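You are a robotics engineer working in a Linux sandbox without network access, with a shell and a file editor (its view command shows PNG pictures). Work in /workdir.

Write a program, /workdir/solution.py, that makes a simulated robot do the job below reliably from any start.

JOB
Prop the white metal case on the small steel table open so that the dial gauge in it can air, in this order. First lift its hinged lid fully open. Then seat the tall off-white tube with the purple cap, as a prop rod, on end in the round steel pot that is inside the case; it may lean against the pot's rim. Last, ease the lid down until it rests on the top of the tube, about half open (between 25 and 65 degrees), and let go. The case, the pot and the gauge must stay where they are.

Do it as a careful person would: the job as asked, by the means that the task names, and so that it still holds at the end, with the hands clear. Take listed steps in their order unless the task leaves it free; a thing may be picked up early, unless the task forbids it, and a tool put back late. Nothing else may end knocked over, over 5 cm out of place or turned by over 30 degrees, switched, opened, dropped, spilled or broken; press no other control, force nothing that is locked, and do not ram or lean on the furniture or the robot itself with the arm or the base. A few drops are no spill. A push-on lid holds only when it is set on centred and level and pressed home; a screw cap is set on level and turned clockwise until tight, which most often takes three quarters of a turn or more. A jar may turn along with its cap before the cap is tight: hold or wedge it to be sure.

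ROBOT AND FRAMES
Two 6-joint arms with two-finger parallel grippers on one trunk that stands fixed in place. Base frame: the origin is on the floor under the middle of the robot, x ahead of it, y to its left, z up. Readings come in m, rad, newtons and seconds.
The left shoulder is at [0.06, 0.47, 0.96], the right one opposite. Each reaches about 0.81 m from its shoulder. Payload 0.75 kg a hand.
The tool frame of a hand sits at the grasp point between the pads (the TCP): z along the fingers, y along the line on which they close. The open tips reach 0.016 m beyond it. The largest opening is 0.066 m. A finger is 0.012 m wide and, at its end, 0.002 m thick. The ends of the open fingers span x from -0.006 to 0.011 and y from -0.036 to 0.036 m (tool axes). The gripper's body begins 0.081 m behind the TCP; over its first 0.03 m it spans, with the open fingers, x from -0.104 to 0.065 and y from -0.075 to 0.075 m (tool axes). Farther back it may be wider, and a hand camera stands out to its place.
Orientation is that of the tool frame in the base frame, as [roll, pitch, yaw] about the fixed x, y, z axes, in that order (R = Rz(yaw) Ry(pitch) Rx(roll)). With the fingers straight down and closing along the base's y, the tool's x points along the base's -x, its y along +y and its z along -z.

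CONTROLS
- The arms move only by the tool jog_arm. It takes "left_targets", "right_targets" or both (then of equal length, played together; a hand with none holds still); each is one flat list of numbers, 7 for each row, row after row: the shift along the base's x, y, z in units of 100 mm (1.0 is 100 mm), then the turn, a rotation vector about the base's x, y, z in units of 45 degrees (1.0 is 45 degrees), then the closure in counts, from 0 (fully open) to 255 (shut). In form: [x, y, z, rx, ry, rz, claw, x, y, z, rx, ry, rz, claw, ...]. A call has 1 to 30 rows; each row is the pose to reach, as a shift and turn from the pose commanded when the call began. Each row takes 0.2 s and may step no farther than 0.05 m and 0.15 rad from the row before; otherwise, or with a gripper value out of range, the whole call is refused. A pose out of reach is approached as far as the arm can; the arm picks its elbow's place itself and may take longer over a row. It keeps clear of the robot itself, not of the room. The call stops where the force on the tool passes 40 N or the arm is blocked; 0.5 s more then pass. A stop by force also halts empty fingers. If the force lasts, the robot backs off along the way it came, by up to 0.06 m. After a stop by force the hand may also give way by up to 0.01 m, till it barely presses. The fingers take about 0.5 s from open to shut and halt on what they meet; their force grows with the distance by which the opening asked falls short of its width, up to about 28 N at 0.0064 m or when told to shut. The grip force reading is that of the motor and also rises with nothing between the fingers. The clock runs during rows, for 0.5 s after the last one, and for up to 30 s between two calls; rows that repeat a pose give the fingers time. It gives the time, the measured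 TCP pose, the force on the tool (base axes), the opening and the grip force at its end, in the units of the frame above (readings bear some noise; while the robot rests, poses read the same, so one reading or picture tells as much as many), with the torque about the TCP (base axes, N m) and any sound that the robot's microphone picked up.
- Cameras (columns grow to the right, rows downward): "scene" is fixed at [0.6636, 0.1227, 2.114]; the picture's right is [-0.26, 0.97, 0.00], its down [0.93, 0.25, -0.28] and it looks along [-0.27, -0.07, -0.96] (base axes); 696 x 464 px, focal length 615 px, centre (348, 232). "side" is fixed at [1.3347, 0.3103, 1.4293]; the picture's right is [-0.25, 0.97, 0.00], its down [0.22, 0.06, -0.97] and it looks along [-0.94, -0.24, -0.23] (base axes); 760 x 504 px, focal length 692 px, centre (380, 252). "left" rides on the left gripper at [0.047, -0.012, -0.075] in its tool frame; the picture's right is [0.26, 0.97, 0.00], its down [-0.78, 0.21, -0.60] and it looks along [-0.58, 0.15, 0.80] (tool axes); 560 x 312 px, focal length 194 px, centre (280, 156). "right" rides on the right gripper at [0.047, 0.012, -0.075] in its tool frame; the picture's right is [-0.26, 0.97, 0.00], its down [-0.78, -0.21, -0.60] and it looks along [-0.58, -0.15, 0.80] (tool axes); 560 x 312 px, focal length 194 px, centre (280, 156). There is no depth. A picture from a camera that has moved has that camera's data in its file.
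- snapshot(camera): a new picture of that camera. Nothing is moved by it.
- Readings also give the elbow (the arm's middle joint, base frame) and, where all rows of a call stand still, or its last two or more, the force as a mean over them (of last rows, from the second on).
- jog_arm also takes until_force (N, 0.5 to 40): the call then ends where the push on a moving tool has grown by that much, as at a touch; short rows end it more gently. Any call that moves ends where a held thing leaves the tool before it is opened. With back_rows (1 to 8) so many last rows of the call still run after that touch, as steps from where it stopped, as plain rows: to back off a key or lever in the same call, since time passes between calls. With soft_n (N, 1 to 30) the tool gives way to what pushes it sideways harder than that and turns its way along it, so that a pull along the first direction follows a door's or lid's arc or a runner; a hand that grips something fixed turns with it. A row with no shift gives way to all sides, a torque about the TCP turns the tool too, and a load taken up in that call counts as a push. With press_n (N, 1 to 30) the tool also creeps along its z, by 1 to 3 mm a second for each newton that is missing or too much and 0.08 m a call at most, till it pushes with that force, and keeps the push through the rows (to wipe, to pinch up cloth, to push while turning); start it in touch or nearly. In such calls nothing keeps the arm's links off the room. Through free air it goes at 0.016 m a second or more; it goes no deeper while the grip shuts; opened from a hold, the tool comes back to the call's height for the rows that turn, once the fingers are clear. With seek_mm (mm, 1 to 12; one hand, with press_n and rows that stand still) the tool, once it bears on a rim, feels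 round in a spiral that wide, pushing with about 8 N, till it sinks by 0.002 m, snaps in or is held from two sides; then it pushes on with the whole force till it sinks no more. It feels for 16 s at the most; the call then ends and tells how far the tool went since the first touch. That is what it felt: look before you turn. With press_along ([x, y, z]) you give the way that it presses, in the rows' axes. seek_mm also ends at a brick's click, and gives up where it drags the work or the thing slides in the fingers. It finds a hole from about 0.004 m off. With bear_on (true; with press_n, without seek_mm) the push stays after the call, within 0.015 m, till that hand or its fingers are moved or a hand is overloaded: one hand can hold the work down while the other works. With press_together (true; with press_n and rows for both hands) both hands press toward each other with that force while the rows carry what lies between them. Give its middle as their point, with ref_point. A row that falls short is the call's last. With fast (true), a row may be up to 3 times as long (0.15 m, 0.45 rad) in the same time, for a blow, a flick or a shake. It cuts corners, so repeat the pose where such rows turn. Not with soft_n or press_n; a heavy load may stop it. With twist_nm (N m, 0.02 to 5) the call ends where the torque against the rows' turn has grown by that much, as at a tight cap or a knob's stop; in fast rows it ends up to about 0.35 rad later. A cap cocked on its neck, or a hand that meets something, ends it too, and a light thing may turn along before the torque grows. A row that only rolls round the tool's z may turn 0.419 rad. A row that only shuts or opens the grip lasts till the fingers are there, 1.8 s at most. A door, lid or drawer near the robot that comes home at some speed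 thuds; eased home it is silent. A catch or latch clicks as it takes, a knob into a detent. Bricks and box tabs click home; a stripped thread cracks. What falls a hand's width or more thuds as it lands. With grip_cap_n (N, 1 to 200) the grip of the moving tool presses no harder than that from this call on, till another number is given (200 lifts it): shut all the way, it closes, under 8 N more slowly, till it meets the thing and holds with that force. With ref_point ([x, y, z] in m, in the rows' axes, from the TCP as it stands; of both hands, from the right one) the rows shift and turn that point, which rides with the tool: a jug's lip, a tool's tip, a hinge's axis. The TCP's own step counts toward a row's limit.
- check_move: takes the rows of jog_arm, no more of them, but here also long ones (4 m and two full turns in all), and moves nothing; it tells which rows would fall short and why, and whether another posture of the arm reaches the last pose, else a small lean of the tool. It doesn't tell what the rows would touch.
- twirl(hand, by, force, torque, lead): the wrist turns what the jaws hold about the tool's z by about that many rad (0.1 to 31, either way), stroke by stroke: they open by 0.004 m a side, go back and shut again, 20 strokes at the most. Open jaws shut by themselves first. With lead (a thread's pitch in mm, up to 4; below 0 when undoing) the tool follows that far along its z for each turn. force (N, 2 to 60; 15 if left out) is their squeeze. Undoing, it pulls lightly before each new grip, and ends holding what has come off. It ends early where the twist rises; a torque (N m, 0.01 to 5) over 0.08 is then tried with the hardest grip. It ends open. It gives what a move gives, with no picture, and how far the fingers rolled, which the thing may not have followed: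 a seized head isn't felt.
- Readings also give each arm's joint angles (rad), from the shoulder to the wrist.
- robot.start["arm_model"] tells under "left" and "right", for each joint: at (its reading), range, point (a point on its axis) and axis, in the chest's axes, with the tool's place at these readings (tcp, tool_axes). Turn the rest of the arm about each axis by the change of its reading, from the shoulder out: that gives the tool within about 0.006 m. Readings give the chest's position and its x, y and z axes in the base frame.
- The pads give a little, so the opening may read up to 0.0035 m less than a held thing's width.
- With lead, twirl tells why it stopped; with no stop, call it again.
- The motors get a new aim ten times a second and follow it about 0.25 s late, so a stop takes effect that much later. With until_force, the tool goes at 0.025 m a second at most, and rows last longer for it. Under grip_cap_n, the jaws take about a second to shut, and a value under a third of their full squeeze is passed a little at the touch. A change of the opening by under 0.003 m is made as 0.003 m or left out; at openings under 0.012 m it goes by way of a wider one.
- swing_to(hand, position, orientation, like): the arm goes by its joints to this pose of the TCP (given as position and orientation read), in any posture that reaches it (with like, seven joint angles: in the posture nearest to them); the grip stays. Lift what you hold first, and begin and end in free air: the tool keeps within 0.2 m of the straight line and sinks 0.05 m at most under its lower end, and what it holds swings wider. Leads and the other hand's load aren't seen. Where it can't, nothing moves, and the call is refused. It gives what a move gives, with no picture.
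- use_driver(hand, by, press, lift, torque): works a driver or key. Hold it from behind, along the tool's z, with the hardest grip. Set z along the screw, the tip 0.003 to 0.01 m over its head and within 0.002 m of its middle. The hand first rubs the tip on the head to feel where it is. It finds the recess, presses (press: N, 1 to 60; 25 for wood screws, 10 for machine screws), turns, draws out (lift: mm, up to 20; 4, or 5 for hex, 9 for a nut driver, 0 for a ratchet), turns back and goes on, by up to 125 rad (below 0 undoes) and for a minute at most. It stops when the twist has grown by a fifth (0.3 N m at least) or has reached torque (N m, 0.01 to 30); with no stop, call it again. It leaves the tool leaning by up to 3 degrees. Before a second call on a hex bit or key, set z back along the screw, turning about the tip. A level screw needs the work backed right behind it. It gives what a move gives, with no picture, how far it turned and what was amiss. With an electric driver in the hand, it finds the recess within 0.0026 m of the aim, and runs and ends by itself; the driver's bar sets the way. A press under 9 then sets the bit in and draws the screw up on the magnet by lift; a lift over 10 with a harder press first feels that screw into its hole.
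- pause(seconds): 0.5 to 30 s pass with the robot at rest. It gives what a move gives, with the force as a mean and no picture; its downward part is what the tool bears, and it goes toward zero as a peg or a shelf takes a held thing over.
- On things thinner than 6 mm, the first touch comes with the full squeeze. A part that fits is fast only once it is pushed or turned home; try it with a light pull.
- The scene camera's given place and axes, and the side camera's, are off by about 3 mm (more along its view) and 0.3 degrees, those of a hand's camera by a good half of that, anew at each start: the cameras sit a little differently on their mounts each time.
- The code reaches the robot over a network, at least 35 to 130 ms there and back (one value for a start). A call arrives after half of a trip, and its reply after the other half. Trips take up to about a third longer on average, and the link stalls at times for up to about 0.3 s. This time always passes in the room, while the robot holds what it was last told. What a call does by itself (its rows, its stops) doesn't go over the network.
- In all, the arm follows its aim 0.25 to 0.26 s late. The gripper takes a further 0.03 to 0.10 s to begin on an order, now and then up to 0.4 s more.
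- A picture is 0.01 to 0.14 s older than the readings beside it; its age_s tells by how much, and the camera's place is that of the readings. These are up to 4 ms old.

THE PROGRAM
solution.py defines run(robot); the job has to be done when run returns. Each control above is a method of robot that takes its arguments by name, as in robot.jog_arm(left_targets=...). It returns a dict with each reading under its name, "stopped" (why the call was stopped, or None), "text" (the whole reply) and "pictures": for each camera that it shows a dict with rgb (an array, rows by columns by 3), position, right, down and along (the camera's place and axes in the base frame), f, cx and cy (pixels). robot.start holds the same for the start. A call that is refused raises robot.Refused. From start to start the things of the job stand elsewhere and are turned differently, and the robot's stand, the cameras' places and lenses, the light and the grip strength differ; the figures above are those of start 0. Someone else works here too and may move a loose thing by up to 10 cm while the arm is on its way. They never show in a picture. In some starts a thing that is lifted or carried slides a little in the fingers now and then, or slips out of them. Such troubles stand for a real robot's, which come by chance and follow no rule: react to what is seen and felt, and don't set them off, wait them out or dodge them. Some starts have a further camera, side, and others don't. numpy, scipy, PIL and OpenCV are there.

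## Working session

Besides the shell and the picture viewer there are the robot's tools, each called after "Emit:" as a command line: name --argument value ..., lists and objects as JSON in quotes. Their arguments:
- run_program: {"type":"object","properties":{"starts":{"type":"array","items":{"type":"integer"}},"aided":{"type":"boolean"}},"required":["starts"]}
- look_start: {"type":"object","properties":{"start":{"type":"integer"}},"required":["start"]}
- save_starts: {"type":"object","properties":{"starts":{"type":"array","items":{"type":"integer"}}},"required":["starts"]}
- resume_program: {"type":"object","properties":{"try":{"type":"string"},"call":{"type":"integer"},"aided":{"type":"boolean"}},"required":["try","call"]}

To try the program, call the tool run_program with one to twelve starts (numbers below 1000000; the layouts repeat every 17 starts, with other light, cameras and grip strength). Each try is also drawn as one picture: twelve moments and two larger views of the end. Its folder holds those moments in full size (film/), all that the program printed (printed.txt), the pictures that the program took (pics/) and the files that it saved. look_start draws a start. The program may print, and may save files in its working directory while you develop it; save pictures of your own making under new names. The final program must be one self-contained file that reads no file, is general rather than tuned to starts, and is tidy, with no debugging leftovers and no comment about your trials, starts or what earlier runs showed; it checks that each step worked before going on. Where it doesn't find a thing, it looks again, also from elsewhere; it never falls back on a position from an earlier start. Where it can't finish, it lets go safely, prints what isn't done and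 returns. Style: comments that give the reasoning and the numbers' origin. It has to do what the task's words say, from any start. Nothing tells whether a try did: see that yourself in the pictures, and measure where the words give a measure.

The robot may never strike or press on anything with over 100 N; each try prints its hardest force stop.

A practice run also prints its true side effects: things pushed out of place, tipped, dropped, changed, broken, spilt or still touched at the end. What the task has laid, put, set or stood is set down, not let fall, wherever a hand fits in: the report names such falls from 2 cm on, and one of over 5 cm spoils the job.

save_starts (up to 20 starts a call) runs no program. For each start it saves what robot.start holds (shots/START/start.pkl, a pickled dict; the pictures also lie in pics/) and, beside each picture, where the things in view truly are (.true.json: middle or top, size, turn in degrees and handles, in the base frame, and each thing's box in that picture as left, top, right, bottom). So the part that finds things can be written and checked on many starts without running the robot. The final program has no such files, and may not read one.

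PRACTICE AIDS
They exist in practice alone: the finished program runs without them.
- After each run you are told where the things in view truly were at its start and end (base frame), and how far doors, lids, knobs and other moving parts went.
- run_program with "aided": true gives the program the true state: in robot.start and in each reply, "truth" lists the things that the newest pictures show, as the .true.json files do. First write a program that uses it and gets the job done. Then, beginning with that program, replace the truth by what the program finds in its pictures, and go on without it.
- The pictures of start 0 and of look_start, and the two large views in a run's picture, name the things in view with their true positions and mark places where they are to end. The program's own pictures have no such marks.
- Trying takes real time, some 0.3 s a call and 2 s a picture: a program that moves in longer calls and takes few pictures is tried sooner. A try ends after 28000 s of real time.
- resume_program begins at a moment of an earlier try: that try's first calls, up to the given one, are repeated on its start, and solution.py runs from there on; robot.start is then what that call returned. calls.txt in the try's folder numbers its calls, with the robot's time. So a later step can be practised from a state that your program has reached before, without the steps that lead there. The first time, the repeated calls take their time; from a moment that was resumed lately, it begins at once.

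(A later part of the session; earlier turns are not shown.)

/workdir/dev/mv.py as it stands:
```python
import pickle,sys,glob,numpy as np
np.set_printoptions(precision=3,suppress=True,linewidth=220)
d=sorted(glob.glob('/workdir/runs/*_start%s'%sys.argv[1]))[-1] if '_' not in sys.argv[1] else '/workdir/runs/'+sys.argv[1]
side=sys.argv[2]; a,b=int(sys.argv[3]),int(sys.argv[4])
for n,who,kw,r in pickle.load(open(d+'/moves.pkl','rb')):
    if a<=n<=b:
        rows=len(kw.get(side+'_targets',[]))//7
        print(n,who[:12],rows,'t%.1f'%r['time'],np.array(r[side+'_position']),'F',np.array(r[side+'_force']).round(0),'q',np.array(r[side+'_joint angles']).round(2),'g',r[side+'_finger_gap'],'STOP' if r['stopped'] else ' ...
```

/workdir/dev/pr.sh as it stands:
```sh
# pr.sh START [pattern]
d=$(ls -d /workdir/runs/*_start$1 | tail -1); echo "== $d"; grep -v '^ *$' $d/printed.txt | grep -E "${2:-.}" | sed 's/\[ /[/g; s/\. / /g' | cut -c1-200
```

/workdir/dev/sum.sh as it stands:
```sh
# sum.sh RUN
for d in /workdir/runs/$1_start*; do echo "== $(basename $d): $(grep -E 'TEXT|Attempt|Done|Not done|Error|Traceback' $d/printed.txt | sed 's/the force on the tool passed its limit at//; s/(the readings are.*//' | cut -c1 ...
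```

```bash
cd /workdir; for s in 7 3 1 2 8 11 4 9 13 16 0; do sh dev/pr.sh $s 'TEST|Attempt|Done|Not done|TEXT|Error' | cut -c1-110 | uniq | head -9; done; sh dev/pr.sh 15 | sed -n '/grasp_tube/,$p' | sed 's/the force on the tool passed its limit at//; s/(the readings are.*//; s/| lid.*piv/piv/' | cut -c1-150
```

```text
== /workdir/runs/024_start7
TEST MODE catch 1
Attempt 1 ended: TEST caught.
Done: the lid rests on the tube at 42 degrees.
== /workdir/runs/024_start3
TEST MODE lid up 80
TEST LID SLIP at 87
Attempt 1 ended: the bar is not in the right hand.
Done: the lid rests on the tube at 43 degrees.
== /workdir/runs/024_start1
TEST MODE lid up 30
TEST LID SLIP at 64
  TEXT 18 _ml2 ['heard: thud']
Attempt 1 ended: the bar is not in the right hand.
Done: the lid rests on the tube at 43 degrees.
== /workdir/runs/024_start2
TEST MODE lid down 110
TEST LID SLIP at 101
Attempt 1 ended: the bar is not in the right hand.
Attempt 2 ended: the pot is not to be seen.
Done: the lid rests on the tube at 43 degrees.
== /workdir/runs/024_start8
TEST MODE lid down 85
TEST LID SLIP at 80
Attempt 1 ended: the bar is not in the right hand.
Done: the lid rests on the tube at 52 degrees.
== /workdir/runs/024_start11
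TEST MODE late
TEST DROP at [386 7 1240]
  TEXT 37 seat_tube ['heard: thud']
Attempt 1 ended: the tube is not in the left hand.
Done: the lid rests on the tube at 40 degrees.
== /workdir/runs/024_start4
TEST MODE catch 20
Attempt 1 ended: TEST caught.
Attempt 2 ended: TEST caught.
Attempt 3 ended: TEST caught.
Attempt 4 ended: TEST caught.
Attempt 5 ended: TEST caught.
Attempt 6 ended: TEST caught.
Attempt 7 ended: TEST caught.
== /workdir/runs/024_start9
TEST MODE topple 270
TEST DROP at [494 116 1081]
Attempt 1 ended: the tube is not in the left hand.
Done: the lid rests on the tube at 43 degrees.
== /workdir/runs/024_start13
TEST MODE topple 0
TEST DROP at [504 117 1099]
Done: the lid rests on the tube at 42 degrees.
== /workdir/runs/024_start16
TEST MODE lid up 60
TEST LID SLIP at 65
  TEXT 35 _ml2 ['heard: thud']
Attempt 1 ended: the bar is not in the right hand.
Done: the lid rests on the tube at 44 degrees.
== /workdir/runs/024_start0
TEST MODE lift
TEST DROP at [612 177 1096]
Done: the lid rests on the tube at 42 degrees.
 31 grasp_tube l 0.76 e[-3 -3 0][-1 1 -1] dt[0 1 1] terr[-1 0 1] lm[0 3 -6] g66.0 piv [1 2 0]
 35 measure_ho l 0.63 dt[1 1 1] terr[-2 -1 4] lm[4 -5 -24] g49.5 piv [1 2 0]
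 35 measure_ho l 0.60 e[-3 -4 -7][-1 3 -1] lm[4 -5 -24] g49.5 piv [1 2 0]
  TEXT 36 seat_tube ['stopped in row 3 (left hand):  40 N 
 40 measure_ho l 0.64 mid[-7 42 128] foot[2 5 147] tilt[-21 -5] lm[5 3 -11] g49.5 piv [1 2 0] mid [-4 43 137] tilt 22
 40 measure_ho l 0.71 e[-3 -2 -1][-1 1 -1] lm[5 3 -11] g49.5 piv [1 2 0] mid [-4 43 137] tilt 22
 42 measure_ho l 0.61 mid[-5 29 80] foot[0 7 95] tilt[-12 -3] lm[3 0 -11] g49.5 piv [1 2 0] mid [-4 28 82] tilt 11
 42 measure_ho l 0.66 e[-4 -4 0][0 1 -1] lm[3 0 -11] g49.5 piv [1 2 0] mid [-4 28 82] tilt 11
 44 measure_ho l 0.61 mid[-4 29 90] foot[3 5 105] tilt[-13 -3] lm[2 0 -2] g49.5 piv [1 2 0] mid [-2 28 91] tilt 13
 44 measure_ho l 0.67 e[-4 -4 0][0 1 -1] lm[2 0 -2] g49.5 piv [1 2 0] mid [-2 28 91] tilt 13
 46 measure_ho l 0.60 mid[-5 20 45] foot[0 2 58] tilt[-10 -2] lm[0 -2 1] g49.5 piv [1 2 0] mid [-3 19 45] tilt 10
 46 measure_ho l 0.64 e[-3 -3 1][0 1 -1] lm[0 -2 1] g49.5 piv [1 2 0] mid [-3 19 45] tilt 10
Attempt 1 ended: TEST caught.
 47 measure_ho l 0.59 mid[-4 20 45] foot[0 2 59] tilt[-10 -2] lm[0 -2 1] g49.5 piv [1 2 0] mid [-4 19 45] tilt 10
 47 measure_ho l 0.62 e[-3 -3 1][-1 1 -1] lm[0 -2 1] g49.5 piv [1 2 0] mid [-4 19 45] tilt 10
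  TEXT 49 clear_tube_of_case ['stopped in row 2 (left hand):  40 N 
Attempt 2 ended: the left arm was stopped (stopped in row 2 (left hand):  40 N 
 51 measure_ho l 0.62 mid[-3 20 46] foot[-1 2 60] tilt[-10 -1] lm[0 0 -1] g49.5 piv [1 2 0] mid [-3 20 46] tilt 10
 51 measure_ho l 0.63 e[-1 -3 3][0 2 -1] lm[0 0 -1] g49.5 piv [1 2 0] mid [-3 20 46] tilt 10
  TEXT 53 clear_tube_of_case ['stopped in row 4 (left hand):  40 N 
Attempt 3 ended: the left arm was stopped (stopped in row 4 (left hand):  40 N 
 55 measure_ho l 0.59 mid[0 31 80] foot[3 2 96] tilt[-16 -2] lm[0 0 1] g49.5 piv [1 2 0] mid [-1 30 78] tilt 16
 55 measure_ho l 0.71 e[-3 -2 2][0 1 -1] lm[0 0 1] g49.5 piv [1 2 0] mid [-1 30 78] tilt 16
  TEXT 57 clear_tube_of_case ['stopped in row 4 (left hand):  40 N 
Attempt 4 ended: the left arm was stopped (stopped in row 4 (left hand):  40 N 
 59 measure_ho l 0.61 mid[2 29 71] foot[2 3 86] tilt[-14 0] lm[0 0 0] g49.5 piv [1 2 0] mid [2 28 69] tilt 14
 59 measure_ho l 0.69 e[-4 -2 2][0 1 -1] lm[0 0 0] g49.5 piv [1 2 0] mid [2 28 69] tilt 14
  TEXT 60 clear_tube_of_case ['stopped in row 3 (left hand):  40 N 
Attempt 5 ended: the left arm was stopped (stopped in row 3 (left hand):  40 N 
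 62 measure_ho l 0.61 mid[0 21 42] foot[1 2 56] tilt[-11 0] lm[0 0 0] g49.5 piv [1 2 0] mid [1 19 41] tilt 11
 62 measure_ho l 0.62 e[-2 -2 1][-1 1 -1] lm[0 0 0] g49.5 piv [1 2 0] mid [1 19 41] tilt 11
  TEXT 65 clear_tube_of_case ['stopped in row 2 (left hand):  40 N 
Attempt 6 ended: the left arm was stopped (stopped in row 2 (left hand):  40 N 
 67 measure_ho l 0.62 mid[5 21 30] foot[6 4 44] tilt[-9 -1] lm[0 0 0] g49.5 piv [1 2 0] mid [5 19 30] tilt 9
 67 measure_ho l 0.66 e[-2 -3 2][-1 1 -1] lm[0 0 0] g49.5 piv [1 2 0] mid [5 19 30] tilt 9
  TEXT 70 clear_tube_of_case ['stopped in row 2 (left hand):  40 N 
Attempt 7 ended: the left arm was stopped (stopped in row 2 (left hand):  40 N 
 72 measure_ho l 0.59 mid[6 22 30] foot[7 6 43] tilt[-9 -1] lm[0 0 0] g49.2 piv [1 2 0] mid [6 22 29] tilt 8
 72 measure_ho l 0.68 e[-2 -3 3][-1 1 -1] lm[0 0 0] g49.2 piv [1 2 0] mid [6 22 29] tilt 8
  TEXT 75 clear_tube_of_case ['stopped in row 2 (left hand):  40 N 
Attempt 8 ended: the left arm was stopped (stopped in row 2 (left hand):  40 N 
  TEXT 79 clear_tube_of_case ['stopped in row 3 (left hand):  40 N 
RELEASE right off in tool axes [6 3 -31] before [0 0 0]
Not done: the lid doesn't rest on the tube.
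real time 297
```

```bash
cd /workdir && python dev/mv.py 024_start15 left 28 91
```

```text
28 reach_for_tu 19 t56.2 [0.51  0.074 1.122] F [2. 0. 6.] q [0.51 0.3  0.   1.58 1.82 0.71 1.15] g 0.066 
30 grasp_tube 5 t58.3 [0.522 0.046 1.079] F [-14.  10.   0.] q [0.56 0.42 0.   1.53 1.9  0.67 1.07] g 0.066 
32 grasp_tube 6 t60.6 [ 0.538 -0.005  1.076] F [-15.  13.  -0.] q [0.62 0.56 0.   1.29 1.8  0.6  1.18] g 0.066 
33 grasp_tube 4 t62.2 [ 0.538 -0.006  1.076] F [-10.   8.   2.] q [0.62 0.57 0.   1.28 1.8  0.59 1.19] g 0.0495 
34 lift_tube 5 t63.9 [ 0.542 -0.011  1.128] F [  3.  -3. -12.] q [0.62 0.56 0.   1.1  1.45 0.59 1.6 ] g 0.0495 
36 seat_tube 25 t66.2 [ 0.542 -0.011  1.132] F [ 0. -2. -1.] q [0.62 0.55 0.   1.1  1.46 0.58 1.59] g 0.0495 STOP
37 seat_tube 0 t67.3 [ 0.542 -0.011  1.131] F [ 0.  0. -1.] q [0.62 0.55 0.   1.1  1.46 0.58 1.59] g 0.0495 
38 seat_tube 30 t74.1 [ 0.464 -0.031  1.267] F [ 5. -3.  1.] q [0.75 0.38 0.   1.19 2.08 0.55 1.05] g 0.0495 
39 seat_tube 19 t78.5 [ 0.433 -0.087  1.221] F [ 2. -0.  2.] q [0.86 0.48 0.   1.19 2.3  0.55 0.84] g 0.0495 
41 carry 4 t80.7 [ 0.437 -0.11   1.17 ] F [-14.  20.  -6.] q [0.88 0.55 0.   1.14 2.01 0.44 1.1 ] g 0.0495 
43 carry 1 t82.2 [ 0.438 -0.108  1.177] F [-4.  3.  0.] q [0.88 0.55 0.   1.13 2.07 0.47 1.05] g 0.0495 
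45 carry 9 t85.3 [ 0.438 -0.12   1.132] F [-4.  5. -0.] q [0.89 0.6  0.   1.16 2.1  0.47 0.99] g 0.0495 
48 clear_tube_o 4 t88.3 [ 0.438 -0.121  1.138] F [ 17. -21. -16.] q [0.89 0.6  0.   1.14 2.09 0.47 1.02] g 0.0495 
49 clear_tube_o 4 t89.2 [ 0.44  -0.119  1.132] F [-10.  15.  -6.] q [0.89 0.6  0.   1.16 2.11 0.47 1.  ] g 0.0495 STOP
50 clear_tube_o 0 t90.3 [ 0.439 -0.12   1.132] F [-10.  16.  -6.] q [0.89 0.6  0.   1.15 2.1  0.46 1.  ] g 0.0495 
52 clear_tube_o 3 t92.3 [ 0.436 -0.111  1.171] F [-18.  17.  -7.] q [0.84 0.6  0.   1.06 1.92 0.62 1.18] g 0.0495 
53 clear_tube_o 4 t93.7 [ 0.44  -0.104  1.166] F [-1.  4. -3.] q [0.83 0.61 0.   1.1  2.04 0.67 1.08] g 0.0495 STOP
54 clear_tube_o 0 t94.8 [ 0.44  -0.104  1.165] F [-2.  4. -2.] q [0.83 0.61 0.   1.1  2.04 0.67 1.08] g 0.0495 
56 clear_tube_o 1 t96.5 [ 0.439 -0.114  1.167] F [-17.  21.  -7.] q [0.83 0.62 0.   1.03 1.89 0.62 1.24] g 0.0495 
57 clear_tube_o 4 t97.8 [ 0.445 -0.108  1.157] F [-9. 11. -5.] q [0.82 0.62 0.   1.08 1.99 0.65 1.15] g 0.0495 STOP
58 clear_tube_o 0 t98.9 [ 0.445 -0.108  1.157] F [-8.  9. -5.] q [0.82 0.62 0.   1.08 1.99 0.65 1.15] g 0.0495 
60 clear_tube_o 3 t101.0 [ 0.444 -0.119  1.128] F [-14.  17.  -6.] q [0.87 0.63 0.   1.13 2.07 0.52 1.05] g 0.0495 STOP
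61 clear_tube_o 0 t102.1 [ 0.444 -0.119  1.128] F [-10.  13.  -5.] q [0.87 0.63 0.   1.13 2.07 0.52 1.05] g 0.0495 
63 clear_tube_o 1 t103.6 [ 0.44  -0.125  1.117] F [ 16. -18.  -6.] q [0.89 0.63 0.   1.15 2.12 0.47 0.97] g 0.0495 
64 clear_tube_o 4 t105.0 [ 0.445 -0.122  1.118] F [ 20. -25. -20.] q [0.88 0.63 0.   1.14 2.11 0.47 1.  ] g 0.0495 
65 clear_tube_o 4 t106.0 [ 0.447 -0.12   1.117] F [-1.  4. -3.] q [0.88 0.63 0.   1.15 2.12 0.47 0.98] g 0.0495 STOP
66 clear_tube_o 0 t107.1 [ 0.447 -0.12   1.117] F [-2.  4. -2.] q [0.88 0.63 0.   1.15 2.12 0.47 0.98] g 0.0495 
68 clear_tube_o 1 t108.7 [ 0.446 -0.121  1.114] F [ 7. -9. -9.] q [0.88 0.63 0.   1.15 2.09 0.47 0.99] g 0.0495 
69 clear_tube_o 4 t110.0 [ 0.447 -0.12   1.118] F [ 16. -22. -21.] q [0.88 0.62 0.   1.14 2.06 0.48 1.05] g 0.0492 
70 clear_tube_o 4 t110.9 [ 0.448 -0.119  1.117] F [-3.  5. -3.] q [0.87 0.62 0.   1.14 2.07 0.47 1.03] g 0.0492 STOP
71 clear_tube_o 0 t112.0 [ 0.448 -0.119  1.116] F [-4.  5. -3.] q [0.87 0.62 0.   1.14 2.06 0.47 1.03] g 0.0492 
73 clear_tube_o 3 t114.1 [ 0.446 -0.117  1.121] F [-18.  18.  -5.] q [0.83 0.66 0.   1.08 1.9  0.62 1.18] g 0.0492 
74 clear_tube_o 4 t115.5 [ 0.45  -0.113  1.13 ] F [ 14. -18. -16.] q [0.82 0.66 0.   1.06 1.88 0.64 1.23] g 0.0492 
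75 clear_tube_o 4 t116.5 [ 0.451 -0.111  1.128] F [-5.  7. -3.] q [0.82 0.66 0.   1.06 1.9  0.64 1.21] g 0.0492 STOP
76 clear_tube_o 0 t117.6 [ 0.451 -0.111  1.127] F [-5.  6. -3.] q [0.82 0.66 0.   1.06 1.9  0.64 1.21] g 0.0492 
77 clear_tube_o 1 t118.4 [ 0.447 -0.115  1.122] F [ 14. -15.  -5.] q [0.83 0.66 0.   1.07 1.88 0.63 1.2 ] g 0.0492 
78 clear_tube_o 4 t119.8 [ 0.452 -0.112  1.125] F [ 15. -18. -17.] q [0.82 0.66 0.   1.07 1.88 0.62 1.23] g 0.0492 
79 clear_tube_o 4 t120.9 [ 0.454 -0.109  1.126] F [-5.  8. -4.] q [0.81 0.66 0.   1.07 1.9  0.64 1.22] g 0.0492 STOP
80 clear_tube_o 0 t122.0 [ 0.454 -0.11   1.126] F [-6.  7. -4.] q [0.81 0.66 0.   1.07 1.9  0.64 1.22] g 0.0492 
81 let_tube_dow 11 t124.8 [ 0.454 -0.113  1.09 ] F [ 3. -7. 11.] q [0.82 0.71 0.   1.13 2.08 0.69 1.01] g 0.0492 
82 release_tube 1 t125.6 [ 0.454 -0.114  1.09 ] F [-15.  19.  -0.] q [0.82 0.71 0.   1.12 2.08 0.69 1.01] g 0.0492 
83 release_tube 4 t128.1 [ 0.454 -0.114  1.09 ] F [-0.  1.  1.] q [0.82 0.71 0.   1.12 2.08 0.69 1.01] g 0.066 
84 release_tube 8 t130.3 [ 0.449 -0.042  1.066] F [ 15. -14.  -5.] q [0.72 0.55 0.   1.48 2.15 0.85 0.86] g 0.066 
85 release_bar 0 t131.7 [ 0.45  -0.041  1.067] F [ 15. -14.  -5.] q [0.72 0.55 0.   1.49 2.15 0.85 0.86] g 0.066 
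86 release_bar 0 t133.5 [ 0.449 -0.041  1.067] F [ 13. -12.  -5.] q [0.72 0.55 0.   1.49 2.15 0.85 0.86] g 0.066 
87 release_bar 0 t135.1 [ 0.449 -0.041  1.067] F [ 13. -12.  -4.] q [0.72 0.55 0.   1.49 2.15 0.85 0.86] g 0.066 
88 tidy_hands 3 t136.3 [ 0.449 -0.04   1.067] F [ 10. -11.  -5.] q [0.72 0.54 0.   1.49 2.15 0.85 0.86] g 0.066 
89 tidy_hands 13 t139.5 [0.435 0.085 1.054] F [ 14. -10.  -5.] q [0.51 0.32 0.   1.91 2.08 1.09 0.79] g 0.066 
90 tidy_hands 0 t140.7 [0.435 0.086 1.054] F [14. -8. -6.] q [0.5  0.32 0.   1.91 2.08 1.09 0.79] g 0.066 
91 tidy_hands 0 t141.7 [0.435 0.086 1.054] F [13. -8. -7.] q [0.5  0.32 0.   1.91 2.08 1.09 0.79] g 0.066 
```

```bash
cd /workdir; sh dev/pr.sh 2 | sed -n '/LID SLIP/,$p' | sed 's/| lid/|/; s/lm\[[^]]*\] g[0-9.]*//' | cut -c1-150 | head -36; sh dev/pr.sh 4 | tail -8 | cut -c1-150; sh dev/pr.sh 13 | sed -n '/TEST DROP/,$p' | head -5 | cut -c1-150
```

```text
TEST LID SLIP at 101
Attempt 1 ended: the bar is not in the right hand.
 73 survey l 0.59 e[-4 8 -7][-2 3 -1] LID 99.2 d[-6 2]  | 99.7 piv [0 0 0] mid [0 5 0] tilt 0
 73 survey l 0.45 mid[2 1 -3] foot[2 1 9] tilt[0 0]  | 99.7 piv [0 0 0] mid [0 5 0] tilt 0
 73 survey l 0.45 mid[1 1 -1] foot[-1 -2 11] tilt[-2 1]  | 99.7 piv [0 0 0] mid [0 5 0] tilt 0
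 73 survey l 0.48 dt[5 1 3] terr[120 23 -83]  | 99.7 piv [0 0 0] mid [0 5 0] tilt 0
 75 take_post l 0.69 e[-2 12 -11][-2 3 -1] LID 99.8  | 99.7 piv [0 0 0] mid [0 5 0] tilt 0
 78 reach_for_ l 0.68 d[0 0]  | 99.7 piv [0 0 0] mid [0 5 0] tilt 0
 79 reach_for_ r 0.66 e[-13 6 3][-1 -2 2] rm[3 -2 3] g36.0 | 99.7 piv [0 0 0] mid [0 5 0] tilt 0
 81 grasp_bar r 0.69 e[-15 6 0][0 -3 1] rm[4 -2 5] g36.0 | 99.7 piv [0 0 0] mid [0 5 0] tilt 0
 85 locate_pot l 0.71 e[2 13 -11][-2 3 -1] LID 99.4 d[6 2]  | 99.4 piv [0 0 0] mid [0 5 0] tilt 0
 85 locate_pot l 0.37 POT[-70 20]  | 99.4 piv [0 0 0] mid [0 5 0] tilt 0
 87 locate_pot l 0.76 e[0 13 -6][-3 4 -1] LID 99.3 d[-1 -2]  | 99.3 piv [0 0 0] mid [0 5 0] tilt 0
 87 locate_pot l 0.32 POT[-68 19]  | 99.3 piv [0 0 0] mid [0 5 0] tilt 0
 89 take_post l 0.68 e[-2 13 -12][-2 3 -1] LID 100.4  | 99.1 piv [0 0 0] mid [0 5 0] tilt 0
Attempt 2 ended: the pot is not to be seen.
 95 survey l 0.59 e[-7 7 -2][-3 1 -2] LID 98.6 d[-6 2]  | 98.9 piv [0 0 0] mid [0 5 0] tilt 0
 95 survey l 0.50 mid[6 8 -8] foot[6 8 4] tilt[0 0]  | 98.9 piv [0 0 0] mid [0 5 0] tilt 0
 95 survey l 0.50 mid[3 2 1] foot[-1 0 13] tilt[-1 2]  | 98.9 piv [0 0 0] mid [0 5 0] tilt 0
 97 take_post l 0.76 e[-4 12 -12][-2 3 -1] LID 99.2  | 98.7 piv [0 0 0] mid [0 5 0] tilt 0
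 99 watch l 0.75 LID 81.0 d[0 0] rm[-1 -3 8] g8.0 | 81.5 piv [0 0 0] mid [0 5 0] tilt 0
101 watch l 0.70 LID 57.1 d[-1 0] rm[-3 1 11] g8.0 | 58.1 piv [0 0 0] mid [0 5 0] tilt 0
103 watch l 0.71 LID 55.2 d[0 0] rm[-1 0 5] g8.0 | 56.2 piv [0 0 0] mid [0 6 0] tilt 1
103 watch_tube l 0.59 mid[0 6 0] foot[0 4 12] tilt[-1 0]  | 56.2 piv [0 0 0] mid [0 6 0] tilt 1
105 watch l 0.70 LID 52.8 d[0 0] rm[-1 2 5] g8.0 | 53.7 piv [0 0 0] mid [0 9 1] tilt 2
105 watch_tube l 0.59 mid[0 9 0] foot[1 4 12] tilt[-3 0]  | 53.7 piv [0 0 0] mid [0 9 1] tilt 2
107 watch l 0.70 LID 50.9 d[0 0] rm[-2 1 5] g8.0 | 51.8 piv [0 0 0] mid [0 12 1] tilt 4
107 watch_tube l 0.60 mid[0 11 1] foot[1 4 13] tilt[-4 0]  | 51.8 piv [0 0 0] mid [0 12 1] tilt 4
109 watch l 0.70 LID 49.1 d[0 0] rm[-2 1 5] g8.0 | 50.0 piv [0 0 0] mid [1 14 2] tilt 5
109 watch_tube l 0.59 mid[1 14 1] foot[1 3 13] tilt[-6 0]  | 50.0 piv [0 0 0] mid [1 14 2] tilt 5
111 watch l 0.70 LID 47.0 d[0 0] rm[-3 2 4] g8.0 | 47.7 piv [0 0 0] mid [2 17 2] tilt 7
111 watch_tube l 0.59 mid[2 17 2] foot[1 2 15] tilt[-8 0]  | 47.7 piv [0 0 0] mid [2 17 2] tilt 7
113 watch l 0.71 LID 45.1 d[0 0] rm[-3 2 4] g8.0 | 45.7 piv [0 0 0] mid [2 21 3] tilt 9
113 watch_tube l 0.62 mid[2 21 3] foot[1 2 16] tilt[-10 1]  | 45.7 piv [0 0 0] mid [2 21 3] tilt 9
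115 watch l 0.74 LID 43.3 d[0 0] rm[-4 2 4] g7.8 | 44.0 piv [0 0 0] mid [2 23 2] tilt 10
115 watch_tube l 0.61 mid[2 24 3] foot[1 2 17] tilt[-12 1]  | 44.0 piv [0 0 0] mid [2 23 2] tilt 10
Attempt 8 ended: TEST caught.
120 measure_ho l 0.66 mid[1 15 141] foot[2 2 154] tilt[-7 -1] lm[2 -2 -7] g50.5 | lid 100.0 piv [0 -2 0] mid [-1 10 142] tilt 5
120 measure_ho l 0.63 e[-9 2 0][-1 -4 1] lm[2 -2 -7] g50.5 | lid 100.0 piv [0 -2 0] mid [-1 10 142] tilt 5
122 measure_ho l 0.64 dt[-1 0 0] terr[-3 6 11] lm[1 -1 6] g50.5 | lid 100.0 piv [0 -2 0]
122 measure_ho l 0.72 e[-7 -2 -5][1 -3 1] lm[1 -1 6] g50.5 | lid 100.0 piv [0 -2 0]
RELEASE right off in tool axes [-5 1 -36] before [0 0 0]
Not done: the tube doesn't stand in the pot; the lid doesn't rest on the tube.
real time 422
TEST DROP at [504 117 1099]
 38 measure_ho l 0.71 dt[-3 6 3] terr[2 0 9] lm[0 0 -10] g49.5 | lid 99.7 piv [0 -1 0]
 38 measure_ho l 0.72 e[1 -3 0][1 -1 -1] lm[0 0 -10] g49.5 | lid 99.7 piv [0 -1 0]
 40 measure_ho l 0.68 mid[-3 26 140] foot[-3 0 155] tilt[-14 0] lm[3 -2 -4] g49.3 | lid 99.7 piv [0 -1 0] mid [-6 25 143] tilt 15
 40 measure_ho l 0.70 e[-2 -1 2][1 -1 0] lm[3 -2 -4] g49.3 | lid 99.7 piv [0 -1 0] mid [-6 25 143] tilt 15
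```

```bash
cd /workdir && ls && wc -l src/* && cat src/g_job.py
```

```text
dev
pics
runs
shots
solution.py
solution_run018.py
src
src_v1
src_v2
src_v3
start0
   33 src/a_head.py
  208 src/b_model.py
  195 src/c_vision.py
  125 src/d_find.py
  161 src/e_arm.py
  279 src/f_plan.py
  519 src/g_job.py
 1520 total
# ------------------------------------------------------------------------------------------------
# The job
# ------------------------------------------------------------------------------------------------
BAR_IN_GRIP = (0.004, 0.014)  # gaps that the fingers read on the bar and on the tube
TUBE_IN_GRIP = (0.042, 0.058)
FULLY_OPEN = LID_STOP - 3 * DEG  # the lid's angle is seen to about 1.5 degrees
PROPPED = (25 * DEG, 65 * DEG)
EASE = 2.2 * DEG  # a step onto the tube: 5 mm at the bar, which the soft arm turns into 2 N at most
# The lid pushes the tube's top away from the hinge; a foot on that side of the pot keeps it steep.
FOOT_SHIFT = 0.004
# Spots in the area that the left hand looks at when a thing is missing, and from which bearing.
LOOKOUTS = ((0.48, 0.14, -45 * DEG), (0.40, 0.22, -85 * DEG), (0.52, 0.30, -15 * DEG), (0.48, -0.06, -60 * DEG))
# A hand is seen up to 27 mm and 8 degrees off its reading. A fit that needs clearly more than that
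# shows a thing that has moved, not where the hand is.
MOST_ERROR = (0.035, 11 * DEG)
ATTEMPTS = 8


class Job:
    def __init__(self, robot):
        self.robot = robot
        self.left, self.right = Arm(robot, "left"), Arm(robot, "right")
        self.fixed_cameras = [c for c in ("scene", "side") if c in robot.start["pictures"]]
        self.lookouts = itertools.cycle(LOOKOUTS)
        self.state = np.zeros(STATE_SIZE)
        self.state[CASE] = self.state[TUBE] = 9.0, 0.0, TABLE_HEIGHT  # far off until they are found
        self.grips = {}  # the BarGrip of each arm that holds the lid
        self.held = None  # while the left hand has the tube: its foot and axis in tool axes
        self.spot = None  # where on the table it stood last
        self.lid_moved = self.lid_opened = self.pot_found = False

    def other(self, arm):
        return self.left if arm is self.right else self.right

    def go(self, arm, pose):
        other, load = self.other(arm), NO_BALLS
        if arm is self.left and self.held is not None:
            foot, axis = self.held
            load = np.array([(*(foot + axis * up), 0.032) for up in np.linspace(0.022, TUBE_LENGTH - 0.022, 7)])
        for slower in (1, 2, 3, 4):
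            try:
                return travel(arm, self.state, pose, other.balls(other.q, other.gap), load, slower)
            except Stopped:
                # Only in a stretched arm does friction read as a push; then it goes on more slowly.
                if arm.span(arm.q) < LONGEST_SPAN - 0.04:
                    raise
        raise Failed(f"the {arm.side} arm doesn't move freely")

    # -- Looking ---------------------------------------------------------------------------------

    def view(self, camera):
        carrier = {"left": self.left, "right": self.right}.get(camera)
        balls = np.vstack([arm.balls(arm.q, arm.gap) for arm in (self.left, self.right) if arm is not carrier])
        return View(self.robot.snapshot(camera=camera)["pictures"][camera], carrier, balls)

    def guess(self, arm):
        return np.concatenate([self.state[:HAND.start], arm.error])

    def believe(self, arm, state):
        self.state, arm.error = state, state[HAND.start:].copy()

    def case_parts(self):
        return ("body", "lid", "pot") if self.pot_found else ("body", "lid")

    def refine(self, arm, view, parts=None, wider=1.0, **free):
        """Adopts the best fit near the state, if that is a good one; tells whether it is.
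        `wider` lets the things, but not the hand, be farther off than `free` says."""
        sigma = spread(**free)
        sigma[:HAND.start] *= wider
        fit = Fit([view], self.guess(arm), parts or self.case_parts(), sigma)
        good = (fit.score > GOOD and fit.match.get("tube", 1) > FAIR
                and norm(fit.state[HAND]) < MOST_ERROR[0] and norm(fit.state[HAND_TURN]) < MOST_ERROR[1])
        if good:
            self.believe(arm, fit.state)
        return good

    def look(self, arm, parts=None, **free):
        """Takes a picture with a hand, in which the parts have to be found."""
        view = self.view(arm.side)
        if not any(self.refine(arm, view, parts, wider, **free) for wider in (1.0, 2.5)):
            raise Failed(f"the {arm.side} hand doesn't see things where they were")
        return view

    def survey(self, from_lookout):
        """Finds the case and the tube anew, and leaves the left hand at its post."""
        views, slack = [], spread()
        if from_lookout:
            x, y, bearing = next(self.lookouts)
            self.go(self.left, choose_look_pose(self.left, self.state, np.array([x, y, TABLE_HEIGHT + 0.12]),
                                                bearing, 0.2, 0.25))
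            views, slack = [self.view("left")], spread(hand=0.008, hand_turn=3)
        views += [self.view(camera) for camera in self.fixed_cameras]
        lids = [0.0]
        if self.lid_moved:
            lids = [self.state[LID]] if self.grips else [0.0, np.mean(PROPPED), LID_STOP]
            slack += spread(lid=6)
        case = find_case(views, self.guess(self.left), lids, slack)
        if case.score < FAINT:
            raise Failed("the case is not to be seen")
        self.believe(self.left, case.state)
        tube = find_tube(views, self.state, self.pot_found)
        if tube.score < FAINT:
            raise Failed("the tube is not to be seen")
        self.state = tube.state
        if self.spot is None:
            self.note_spot()
        self.take_post()

    def take_post(self):
        """Puts the left hand where it sees the case's inside and the lid from its end."""
        spot = self.state[CASE] + 0.24 * Z
        self.go(self.left, choose_look_pose(self.left, self.state, spot, self.state[YAW] - 55 * DEG, 0.23, 0.11))
        self.look(self.left, hand=0.008, hand_turn=3, lid=4 if self.lid_moved else 0)

    def watch(self):
        """The left hand rests at its post, so whatever changed in its picture is the lid or the case."""
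        return self.look(self.left, case=0.005, yaw=1.5, lid=5)

    def watch_tube(self, view):
        axis = unit(self.state[TUBE] - to_base(self.state, "pot", POT_FLOOR * Z))
        fit = tube_in_pot([view], self.guess(self.left), [axis])
        self.state = fit.state
        if fit.score < FAIR or not self.tube_seated():
            raise Failed("the tube is not to be seen standing in the pot")

    # -- The lid ---------------------------------------------------------------------------------

    def reach_for_bar(self, arm, grip):
        arm.set_gap(BAR_GAP, rows=1)
        self.go(arm, backed(grip.pose(with_lid(self.state, max(self.state[LID], grip.first))), BAR_STANDOFF))
        # The hand that rested tells whether the case was moved meanwhile.
        self.look(self.other(arm), case=0.005, yaw=1.5)
        self.look(arm, hand=0.008, hand_turn=3)

    def grasp_bar(self, arm, grip):
        arm.straight(*backed(grip.pose(self.state), 0.035))
        # From so near, the other hand may hide too much; then the look from farther off stands.
        self.refine(arm, self.view(arm.side), hand=0.003, hand_turn=1)
        arm.straight(*grip.pose(self.state), step=0.008)
        arm.set_gap(0, rows=4)
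        self.grips[arm], self.lid_moved = grip, True
        self.check_bar(arm)

    def check_bar(self, arm):
        if not BAR_IN_GRIP[0] < arm.gap < BAR_IN_GRIP[1]:
            del self.grips[arm]
            raise Failed(f"the bar is not in the {arm.side} hand")

    def bearing(self, pose):
        """The angle about the hinge at which a hand in this pose has the bar."""
        _, y, z = to_part(self.state, "body", backed(pose, BAR_DEPTH)[0]) - HINGE
        return np.arctan2(z, y)

    def move_lid(self, arm, poses):
        before = self.bearing(arm.true_pose())
        try:
            arm.through(poses, free=False)
        finally:
            self.state[LID] += self.bearing(arm.true_pose()) - before
            self.check_bar(arm)

    def aimed_angle(self, arm):
        return self.state[LID] + self.bearing(arm.aimed_pose()) - self.bearing(arm.true_pose())

    def swing_lid(self, arm, angle, step=2.5 * DEG):
        """Friction in a stretched arm can read as a push and stop it: then it goes on more slowly."""
        for slower in (1, 2, 4):
            poses = self.grips[arm].arc(self.state, arm.true_pose()[0], self.aimed_angle(arm), angle, step / slower)
            with contextlib.suppress(Stopped):
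                return self.move_lid(arm, poses)
        raise Failed("the lid doesn't move freely")

    def release_bar(self, arm):
        """The soft arm springs aside as it lets go. That is taken back while the fingers slide off
        the bar, for one that rubbed on it would draw the lid along."""
        centred = arm.p
        arm.set_gap(BAR_GAP)
        del self.grips[arm]
        p, R = arm.aimed_pose()
        arm.straight(*backed((p + centred - arm.p, R), 0.035), step=0.007, free=False)
        withdraw(arm, self.state, least=0.01)

    def take_lid(self):
        left, right = self.left, self.right
        lift, grip = choose_lid_grips(left, right, self.state)
        self.reach_for_bar(right, grip)
        if lift:
            self.reach_for_bar(left, lift)
            self.grasp_bar(left, lift)
            self.swing_lid(left, lift.last, step=1.25 * DEG)
            self.refine(right, self.view("right"), lid=2, case=0.001)
        self.grasp_bar(right, grip)
        if lift:
            self.release_bar(left)
            self.take_post()

    def open_lid(self):
        """Opens in stages, each from what the left hand saw; slowly at first, where the arm is stretched."""
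        for angle, step in np.array([(35, 1.25), (65, 2.5), (88, 2.5)]) * DEG:
            if self.state[LID] < angle - 8 * DEG:
                self.swing_lid(self.right, angle, step)
                self.watch()
        for _ in range(3):
            if self.state[LID] < FULLY_OPEN:
                self.swing_lid(self.right, LID_STOP, step=1.5 * DEG)
                self.watch()
        if self.state[LID] < FULLY_OPEN:
            raise Failed("the lid doesn't open fully")
        self.lid_opened = True

    def touch_angle(self):
        """The lid's angle at which its underside meets the tube's cap."""
        cap = to_base(self.state, "tube", ring(CAP_TOP, 0.0)[:, :3])
        _, y, z = (to_part(self.state, "body", cap) - HINGE).T
        return np.max(np.arctan2(z, y) + np.arcsin(np.minimum(-SLAB[0, 2] / np.hypot(y, z), 1)))

    def tube_leans_on_rim(self):
        axis = tube_axis(self.state) @ frame(self.state, "pot")[0]
        at_rim = self.foot() + axis * (POT_RIM - POT_FLOOR) / axis[2]
        return at_rim[1] > 0 and norm(at_rim[:2]) + TUBE_RADIUS > POT_MOUTH - 0.003

    def lower_lid(self):
        """The lid first tips the tube against the rim. It rests once it no longer follows the hand."""
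        right = self.right
        for angle in (80 * DEG, self.touch_angle() + 4 * DEG):
            if self.state[LID] > angle + 3 * DEG:
                self.swing_lid(right, angle)
                self.watch()
        # All steps lie on one arc, or their small errors would add up and drag the case.
        start, tcp, aim, stalls = self.state.copy(), right.true_pose()[0], self.aimed_angle(right), 0
        while stalls < (1 if self.tube_leans_on_rim() else 2):
            before, aim = self.state[LID], aim - EASE
            if aim < PROPPED[0]:
                raise Failed("the tube doesn't bear the lid")
            self.move_lid(right, self.grips[right].arc(start, tcp, aim + EASE, aim, EASE / 4))
            self.watch_tube(self.watch())
            stalls = stalls + 1 if before - self.state[LID] < 0.55 * EASE else 0
        if self.state[LID] > self.touch_angle() + 4 * DEG:
            raise Failed("the lid stopped short of the tube")
        self.release_bar(right)
        self.robot.pause(seconds=3)
        self.watch_tube(self.watch())

    # -- The tube --------------------------------------------------------------------------------

    def foot(self, part="pot"):
        """The middle of the tube's lower end, in a part's frame."""
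        return to_part(self.state, part, to_base(self.state, "tube", -TUBE_LENGTH * Z))

    def tube_seated(self):
        foot = self.foot()
        return self.pot_found and self.held is None and norm(foot[:2]) < 0.022 and foot[2] < POT_FLOOR + 0.018

    def locate_pot(self):
        """From its post the hand sees only the far rim; the scene camera may see the floor, too.
        If that isn't enough, the hand looks in from above."""
        for from_above in (False, True):
            views = [] if from_above else [self.view("scene")]
            if from_above:
                spot = self.state[CASE] + 0.15 * Z
                self.go(self.left, choose_look_pose(self.left, self.state, spot, self.state[YAW] - 70 * DEG, 0.1, 0.18))
            views.append(self.view("left"))
            slack = spread(case=0.01, height=0.002, yaw=1, lid=2, hand=0.01, hand_turn=1.5)
            pot = find_pot(views, Fit(views, self.guess(self.left), ("body", "lid"), slack).state)
            if from_above:
                self.take_post()
            if pot.score > GOOD:
                self.state[POT], self.pot_found = pot.state[POT], True
                return
        raise Failed("the pot is not to be seen")

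    def locate_tube(self):
        """It may have been moved meanwhile. If the arm hides it now, the look before the grasp tells."""
        views = [self.view(camera) for camera in self.fixed_cameras + ["left"]]
        tube = find_tube(views, self.guess(self.left), self.pot_found)
        # White on white, a standing tube may show only its cap, which then fits a leaning one as well.
        same_cap = norm(tube.state[TUBE] - self.state[TUBE]) < 0.02
        if tube.score > GOOD and not (same_cap and tube_fallen(tube.state)):
            self.state = tube.state

    def look_at_tube(self, slack):
        fallen = tube_fallen(self.state)
        self.look(self.left, self.case_parts() + ("tube",), hand=0.004 * slack, hand_turn=1.5 * slack,
                  tube=(0.008 * slack, 0.008 * slack, 0.001 + 0.002 * fallen), tube_turn=3 * slack * fallen)

    def reach_for_tube(self):
        """Gives the grip for which the hand then stands ready."""
        fallen = tube_fallen(self.state)
        grip, cost = choose_tube_grip(self.left, self.state, self.spot)
        if cost > TOO_MUCH_TROUBLE:
            raise Failed("the tube is out of reach")
        self.left.set_gap(FULL_GAP, rows=1)
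        self.go(self.left, backed(tube_pose(self.state, *grip), TUBE_STANDOFF, up=0.02))
        self.look_at_tube(1.0)
        if fallen and not tube_fallen(self.state):  # from close by it turns out to stand
            self.state = with_tube(self.state, self.state[TUBE], Z)
            return self.reach_for_tube()
        return grip

    def grasp_tube(self):
        left, grip = self.left, self.reach_for_tube()
        left.straight(*backed(tube_pose(self.state, *grip), 0.05), step=0.01)
        self.look_at_tube(0.4)
        left.straight(*tube_pose(self.state, *grip), step=0.01)
        left.set_gap(0, rows=4)
        if not tube_fallen(self.state):
            self.note_spot()
        self.held = hold_of(self.state, left.true_pose())
        self.check_tube()

    def pick_tube(self):
        """Unless it then hangs well under its cap, the tube is stood on the table and taken anew."""
        for _ in range(3):
            if self.held is None:
                self.grasp_tube()
                self.lift_tube()
            if self.measure_hold() and 0.03 < TUBE_LENGTH + np.dot(*self.held) < 0.085:
                return
            self.put_tube_back()
        raise Failed("the tube keeps sliding in the fingers")

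    def note_spot(self):
        self.spot = np.append(to_base(self.state, "tube", -TUBE_LENGTH / 2 * Z)[:2], self.state[CASE][2])

    def check_tube(self):
        if not TUBE_IN_GRIP[0] < self.left.gap < TUBE_IN_GRIP[1]:
            self.held, self.left.sag = None, np.zeros(7)
            self.state = with_tube(self.state, self.spot + TUBE_LENGTH * Z, Z)  # till it is seen again
            raise Failed("the tube is not in the left hand")

    def move_tube_with_hand(self):
        p, R = self.left.true_pose()
        foot, axis = p + R @ self.held[0], R @ self.held[1]
        self.state = with_tube(self.state, foot + TUBE_LENGTH * axis, axis)

    def measure_hold(self):
        """Measures anew how the tube lies in the hand, for it may slide or swing there, and where
        the hand is. Tells whether that could be seen."""
        self.check_tube()
        self.move_tube_with_hand()
        view, (p, R), axis = self.view("left"), self.left.true_pose(), tube_axis(self.state)
        for swings in ([0], [-36, -24, -12, 12, 24, 36]):
            guesses = [(p + swung @ (self.state[TUBE] - slide * axis - p), swung @ axis)
                       for swung in [turn(R[:, 1] * swing * DEG) for swing in swings]
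                       for slide in np.arange(0, 0.061, 0.015)]
            fit = best_tube([view], self.guess(self.left), guesses, spread(tube=0.005, tube_turn=3))
            if fit.score > FAIR:
                self.state = fit.state
                self.held = hold_of(self.state, self.left.true_pose())
                self.refine(self.left, view, hand=0.003, hand_turn=1.0)
                self.move_tube_with_hand()
                return True
        return False

    def look_holding(self):
        if not self.measure_hold():
            raise Failed("it can't be seen how the tube lies in the hand")

    def lift_tube(self):
        """Lifts the tube straight up, and notes how the arm sags under it."""
        left = self.left
        p, R = left.true_pose()
        left.straight(p + TUBE_LIFT * Z, R, free=False)
        left.sag += np.clip(left.aim - left.q, -0.05, 0.05)

    def way_in(self):
        stages, _ = choose_way_in(self.left, self.state, self.held)
        if stages is None:
            raise Failed("the pot is out of reach")
        return stages

    def clear_tube_of_case(self):
        """If the tube's foot is in the case, it comes straight up, tilted as on its way in."""
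        self.move_tube_with_hand()
        foot = self.foot("body")
        if box_distance(foot[None], BODY)[0] < 0.02:
            for height, heading, tilt in self.way_in()[::-1]:
                if height > foot[2]:
                    aim = to_base(self.state, "body", (*foot[:2], height))
                    self.left.straight(*carry_pose(aim, self.held, heading, tilt), free=False)
            self.measure_hold()

    def carry(self, height, heading, tilt, **how):
        """Brings the tube's foot to a height over the pot; gives how far from there it got."""
        aim = np.array([0.0, FOOT_SHIFT, height])
        self.left.straight(*carry_pose(to_base(self.state, "pot", aim), self.held, heading, tilt), **how)
        self.look_holding()
        return self.foot() - aim

    def seat_tube(self):
        self.clear_tube_of_case()
        over_wall, over_rim, inside, standing = self.way_in()
        self.go(self.left, carry_pose(to_base(self.state, "pot", over_wall[0] * Z), self.held, *over_wall[1:]))
        self.look_holding()
        # The mouth leaves 18 mm round the tube, and the camera may be 5 mm off.
        if not any(norm(self.carry(*over_rim)[:2]) < 0.004 + 0.001 * k for k in range(5)):
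            raise Failed("the tube's foot doesn't get over the pot")
        if self.carry(*inside, step=0.006, free=False)[2] > 0.016:
            raise Failed("the tube's foot caught on the pot")
        # Aiming under the floor makes the floor take the weight off the soft arm.
        for under in (0.008, 0.014, 0.02):
            self.carry(POT_FLOOR - under, *standing[1:], step=0.004, free=False)
            if self.foot()[2] < POT_FLOOR + 0.006:
                break
        else:
            raise Failed("the tube doesn't go down to the pot's floor")
        self.state[TUBE] += (POT_FLOOR - self.foot()[2]) * Z
        self.release_tube()
        self.take_post()
        self.watch_tube(self.watch())

    def release_tube(self):
        left = self.left
        pose = left.true_pose()
        left.sag, self.held = np.zeros(7), None
        left.through([pose], free=False)
        left.set_gap(FULL_GAP, rows=4)
        withdraw(left, self.state, least=0.06)

    # -- The whole -------------------------------------------------------------------------------

    def propped(self):
        angle = self.state[LID]
        return (self.lid_opened and self.tube_seated() and not self.grips and PROPPED[0] < angle < PROPPED[1]
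                and abs(angle - self.touch_angle()) < 6 * DEG)

    def work(self, again):
        """Does what is still to do, from whatever state an earlier attempt has left."""
        if again:
            self.tidy_hands()
        if self.held is None:
            self.survey(from_lookout=again)
            if self.propped():
                return
        if self.right not in self.grips:
            if self.held is not None:
                self.put_tube_back()
                self.take_post()
            self.take_lid()
        if self.held is None and not self.tube_seated():
            self.open_lid()
            self.locate_pot()
            self.locate_tube()
        if not self.tube_seated():
            self.pick_tube()
            self.seat_tube()
        self.lower_lid()
        if not self.propped():
            raise Failed("the lid doesn't rest on the tube about half open")

    def tidy_hands(self):
        """After a failure: the left hand gives up the lid, and empty hands open and draw back."""
        if self.left in self.grips:
            self.put_lid_down(self.left)
        if self.held is not None:
            with contextlib.suppress(Failed):
                self.check_tube()
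        for arm in (self.left, self.right):
            if arm not in self.grips and not (arm is self.left and self.held is not None):
                arm.set_gap(FULL_GAP if arm is self.left else BAR_GAP)
                at_something = clearance(self.state, arm.balls(arm.q, arm.gap)) < 0.02
                withdraw(arm, self.state, least=0.05 * at_something)
                arm.error = np.zeros(6)  # a wrong one may be what went amiss

    def put_tube_back(self):
        """Stands the tube where it stood before."""
        self.clear_tube_of_case()
        heading, _ = choose_way_down(self.left, self.state, self.held, self.spot)
        if heading is None:
            raise Failed("there is no way to set the tube down")
        # A tube that has slid on the way up is still over its spot, and may slip if it is moved about.
        if tube_fallen(self.state) or norm((self.state[TUBE] - self.spot)[:2]) > 0.03:
            self.go(self.left, carry_pose(self.spot + 0.05 * Z, self.held, heading, 0.0))
            self.measure_hold()
        self.left.straight(*carry_pose(self.spot - 0.01 * Z, self.held, heading, 0.0), step=0.005, free=False)
        self.state = with_tube(self.state, self.spot + TUBE_LENGTH * Z, Z)
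        self.release_tube()

    def let_tube_down(self):
        """The last resort for a tube that can't be put back: straight down onto what is under it."""
        if self.held is not None:
            self.move_tube_with_hand()
            p, R = self.left.true_pose()
            with contextlib.suppress(Failed):
                self.left.straight(p - self.foot("body")[2] * Z, R, step=0.005, free=False)
            self.move_tube_with_hand()
            self.release_tube()

    def put_lid_down(self, arm):
        """Lets go of the lid where it can't fall: wide open, on the tube, shut, or in the other hand."""
        if self.state[LID] < 90 * DEG and self.other(arm) not in self.grips:
            if self.tube_seated():
                self.swing_lid(arm, LID_STOP - 2 * DEG)
            else:
                self.swing_lid(arm, -1 * DEG, step=1.25 * DEG)
        self.release_bar(arm)

    def give_up(self):
        steps = [self.put_tube_back, self.let_tube_down] * (self.held is not None)
        steps += [functools.partial(self.put_lid_down, arm) for arm in self.grips] + [self.tidy_hands]
        for step in steps:
            with contextlib.suppress(Failed, self.robot.Refused):
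                step()
        to_do = ["the lid doesn't rest on the tube"]
        to_do += ["the tube doesn't stand in the pot"] * (not self.tube_seated())
        to_do += ["the lid was not opened fully"] * (not self.lid_opened)
        print("Not done: " + "; ".join(to_do[::-1]) + ".")


def run(robot):
    job = Job(robot)
    for attempt in range(ATTEMPTS):
        try:
            job.work(again=attempt > 0)
            print(f"Done: the lid rests on the tube at {job.state[LID] / DEG:.0f} degrees.")
            return
        except (Failed, robot.Refused) as trouble_met:
            print(f"Attempt {attempt + 1} ended: {trouble_met}.")
    job.give_up()
```

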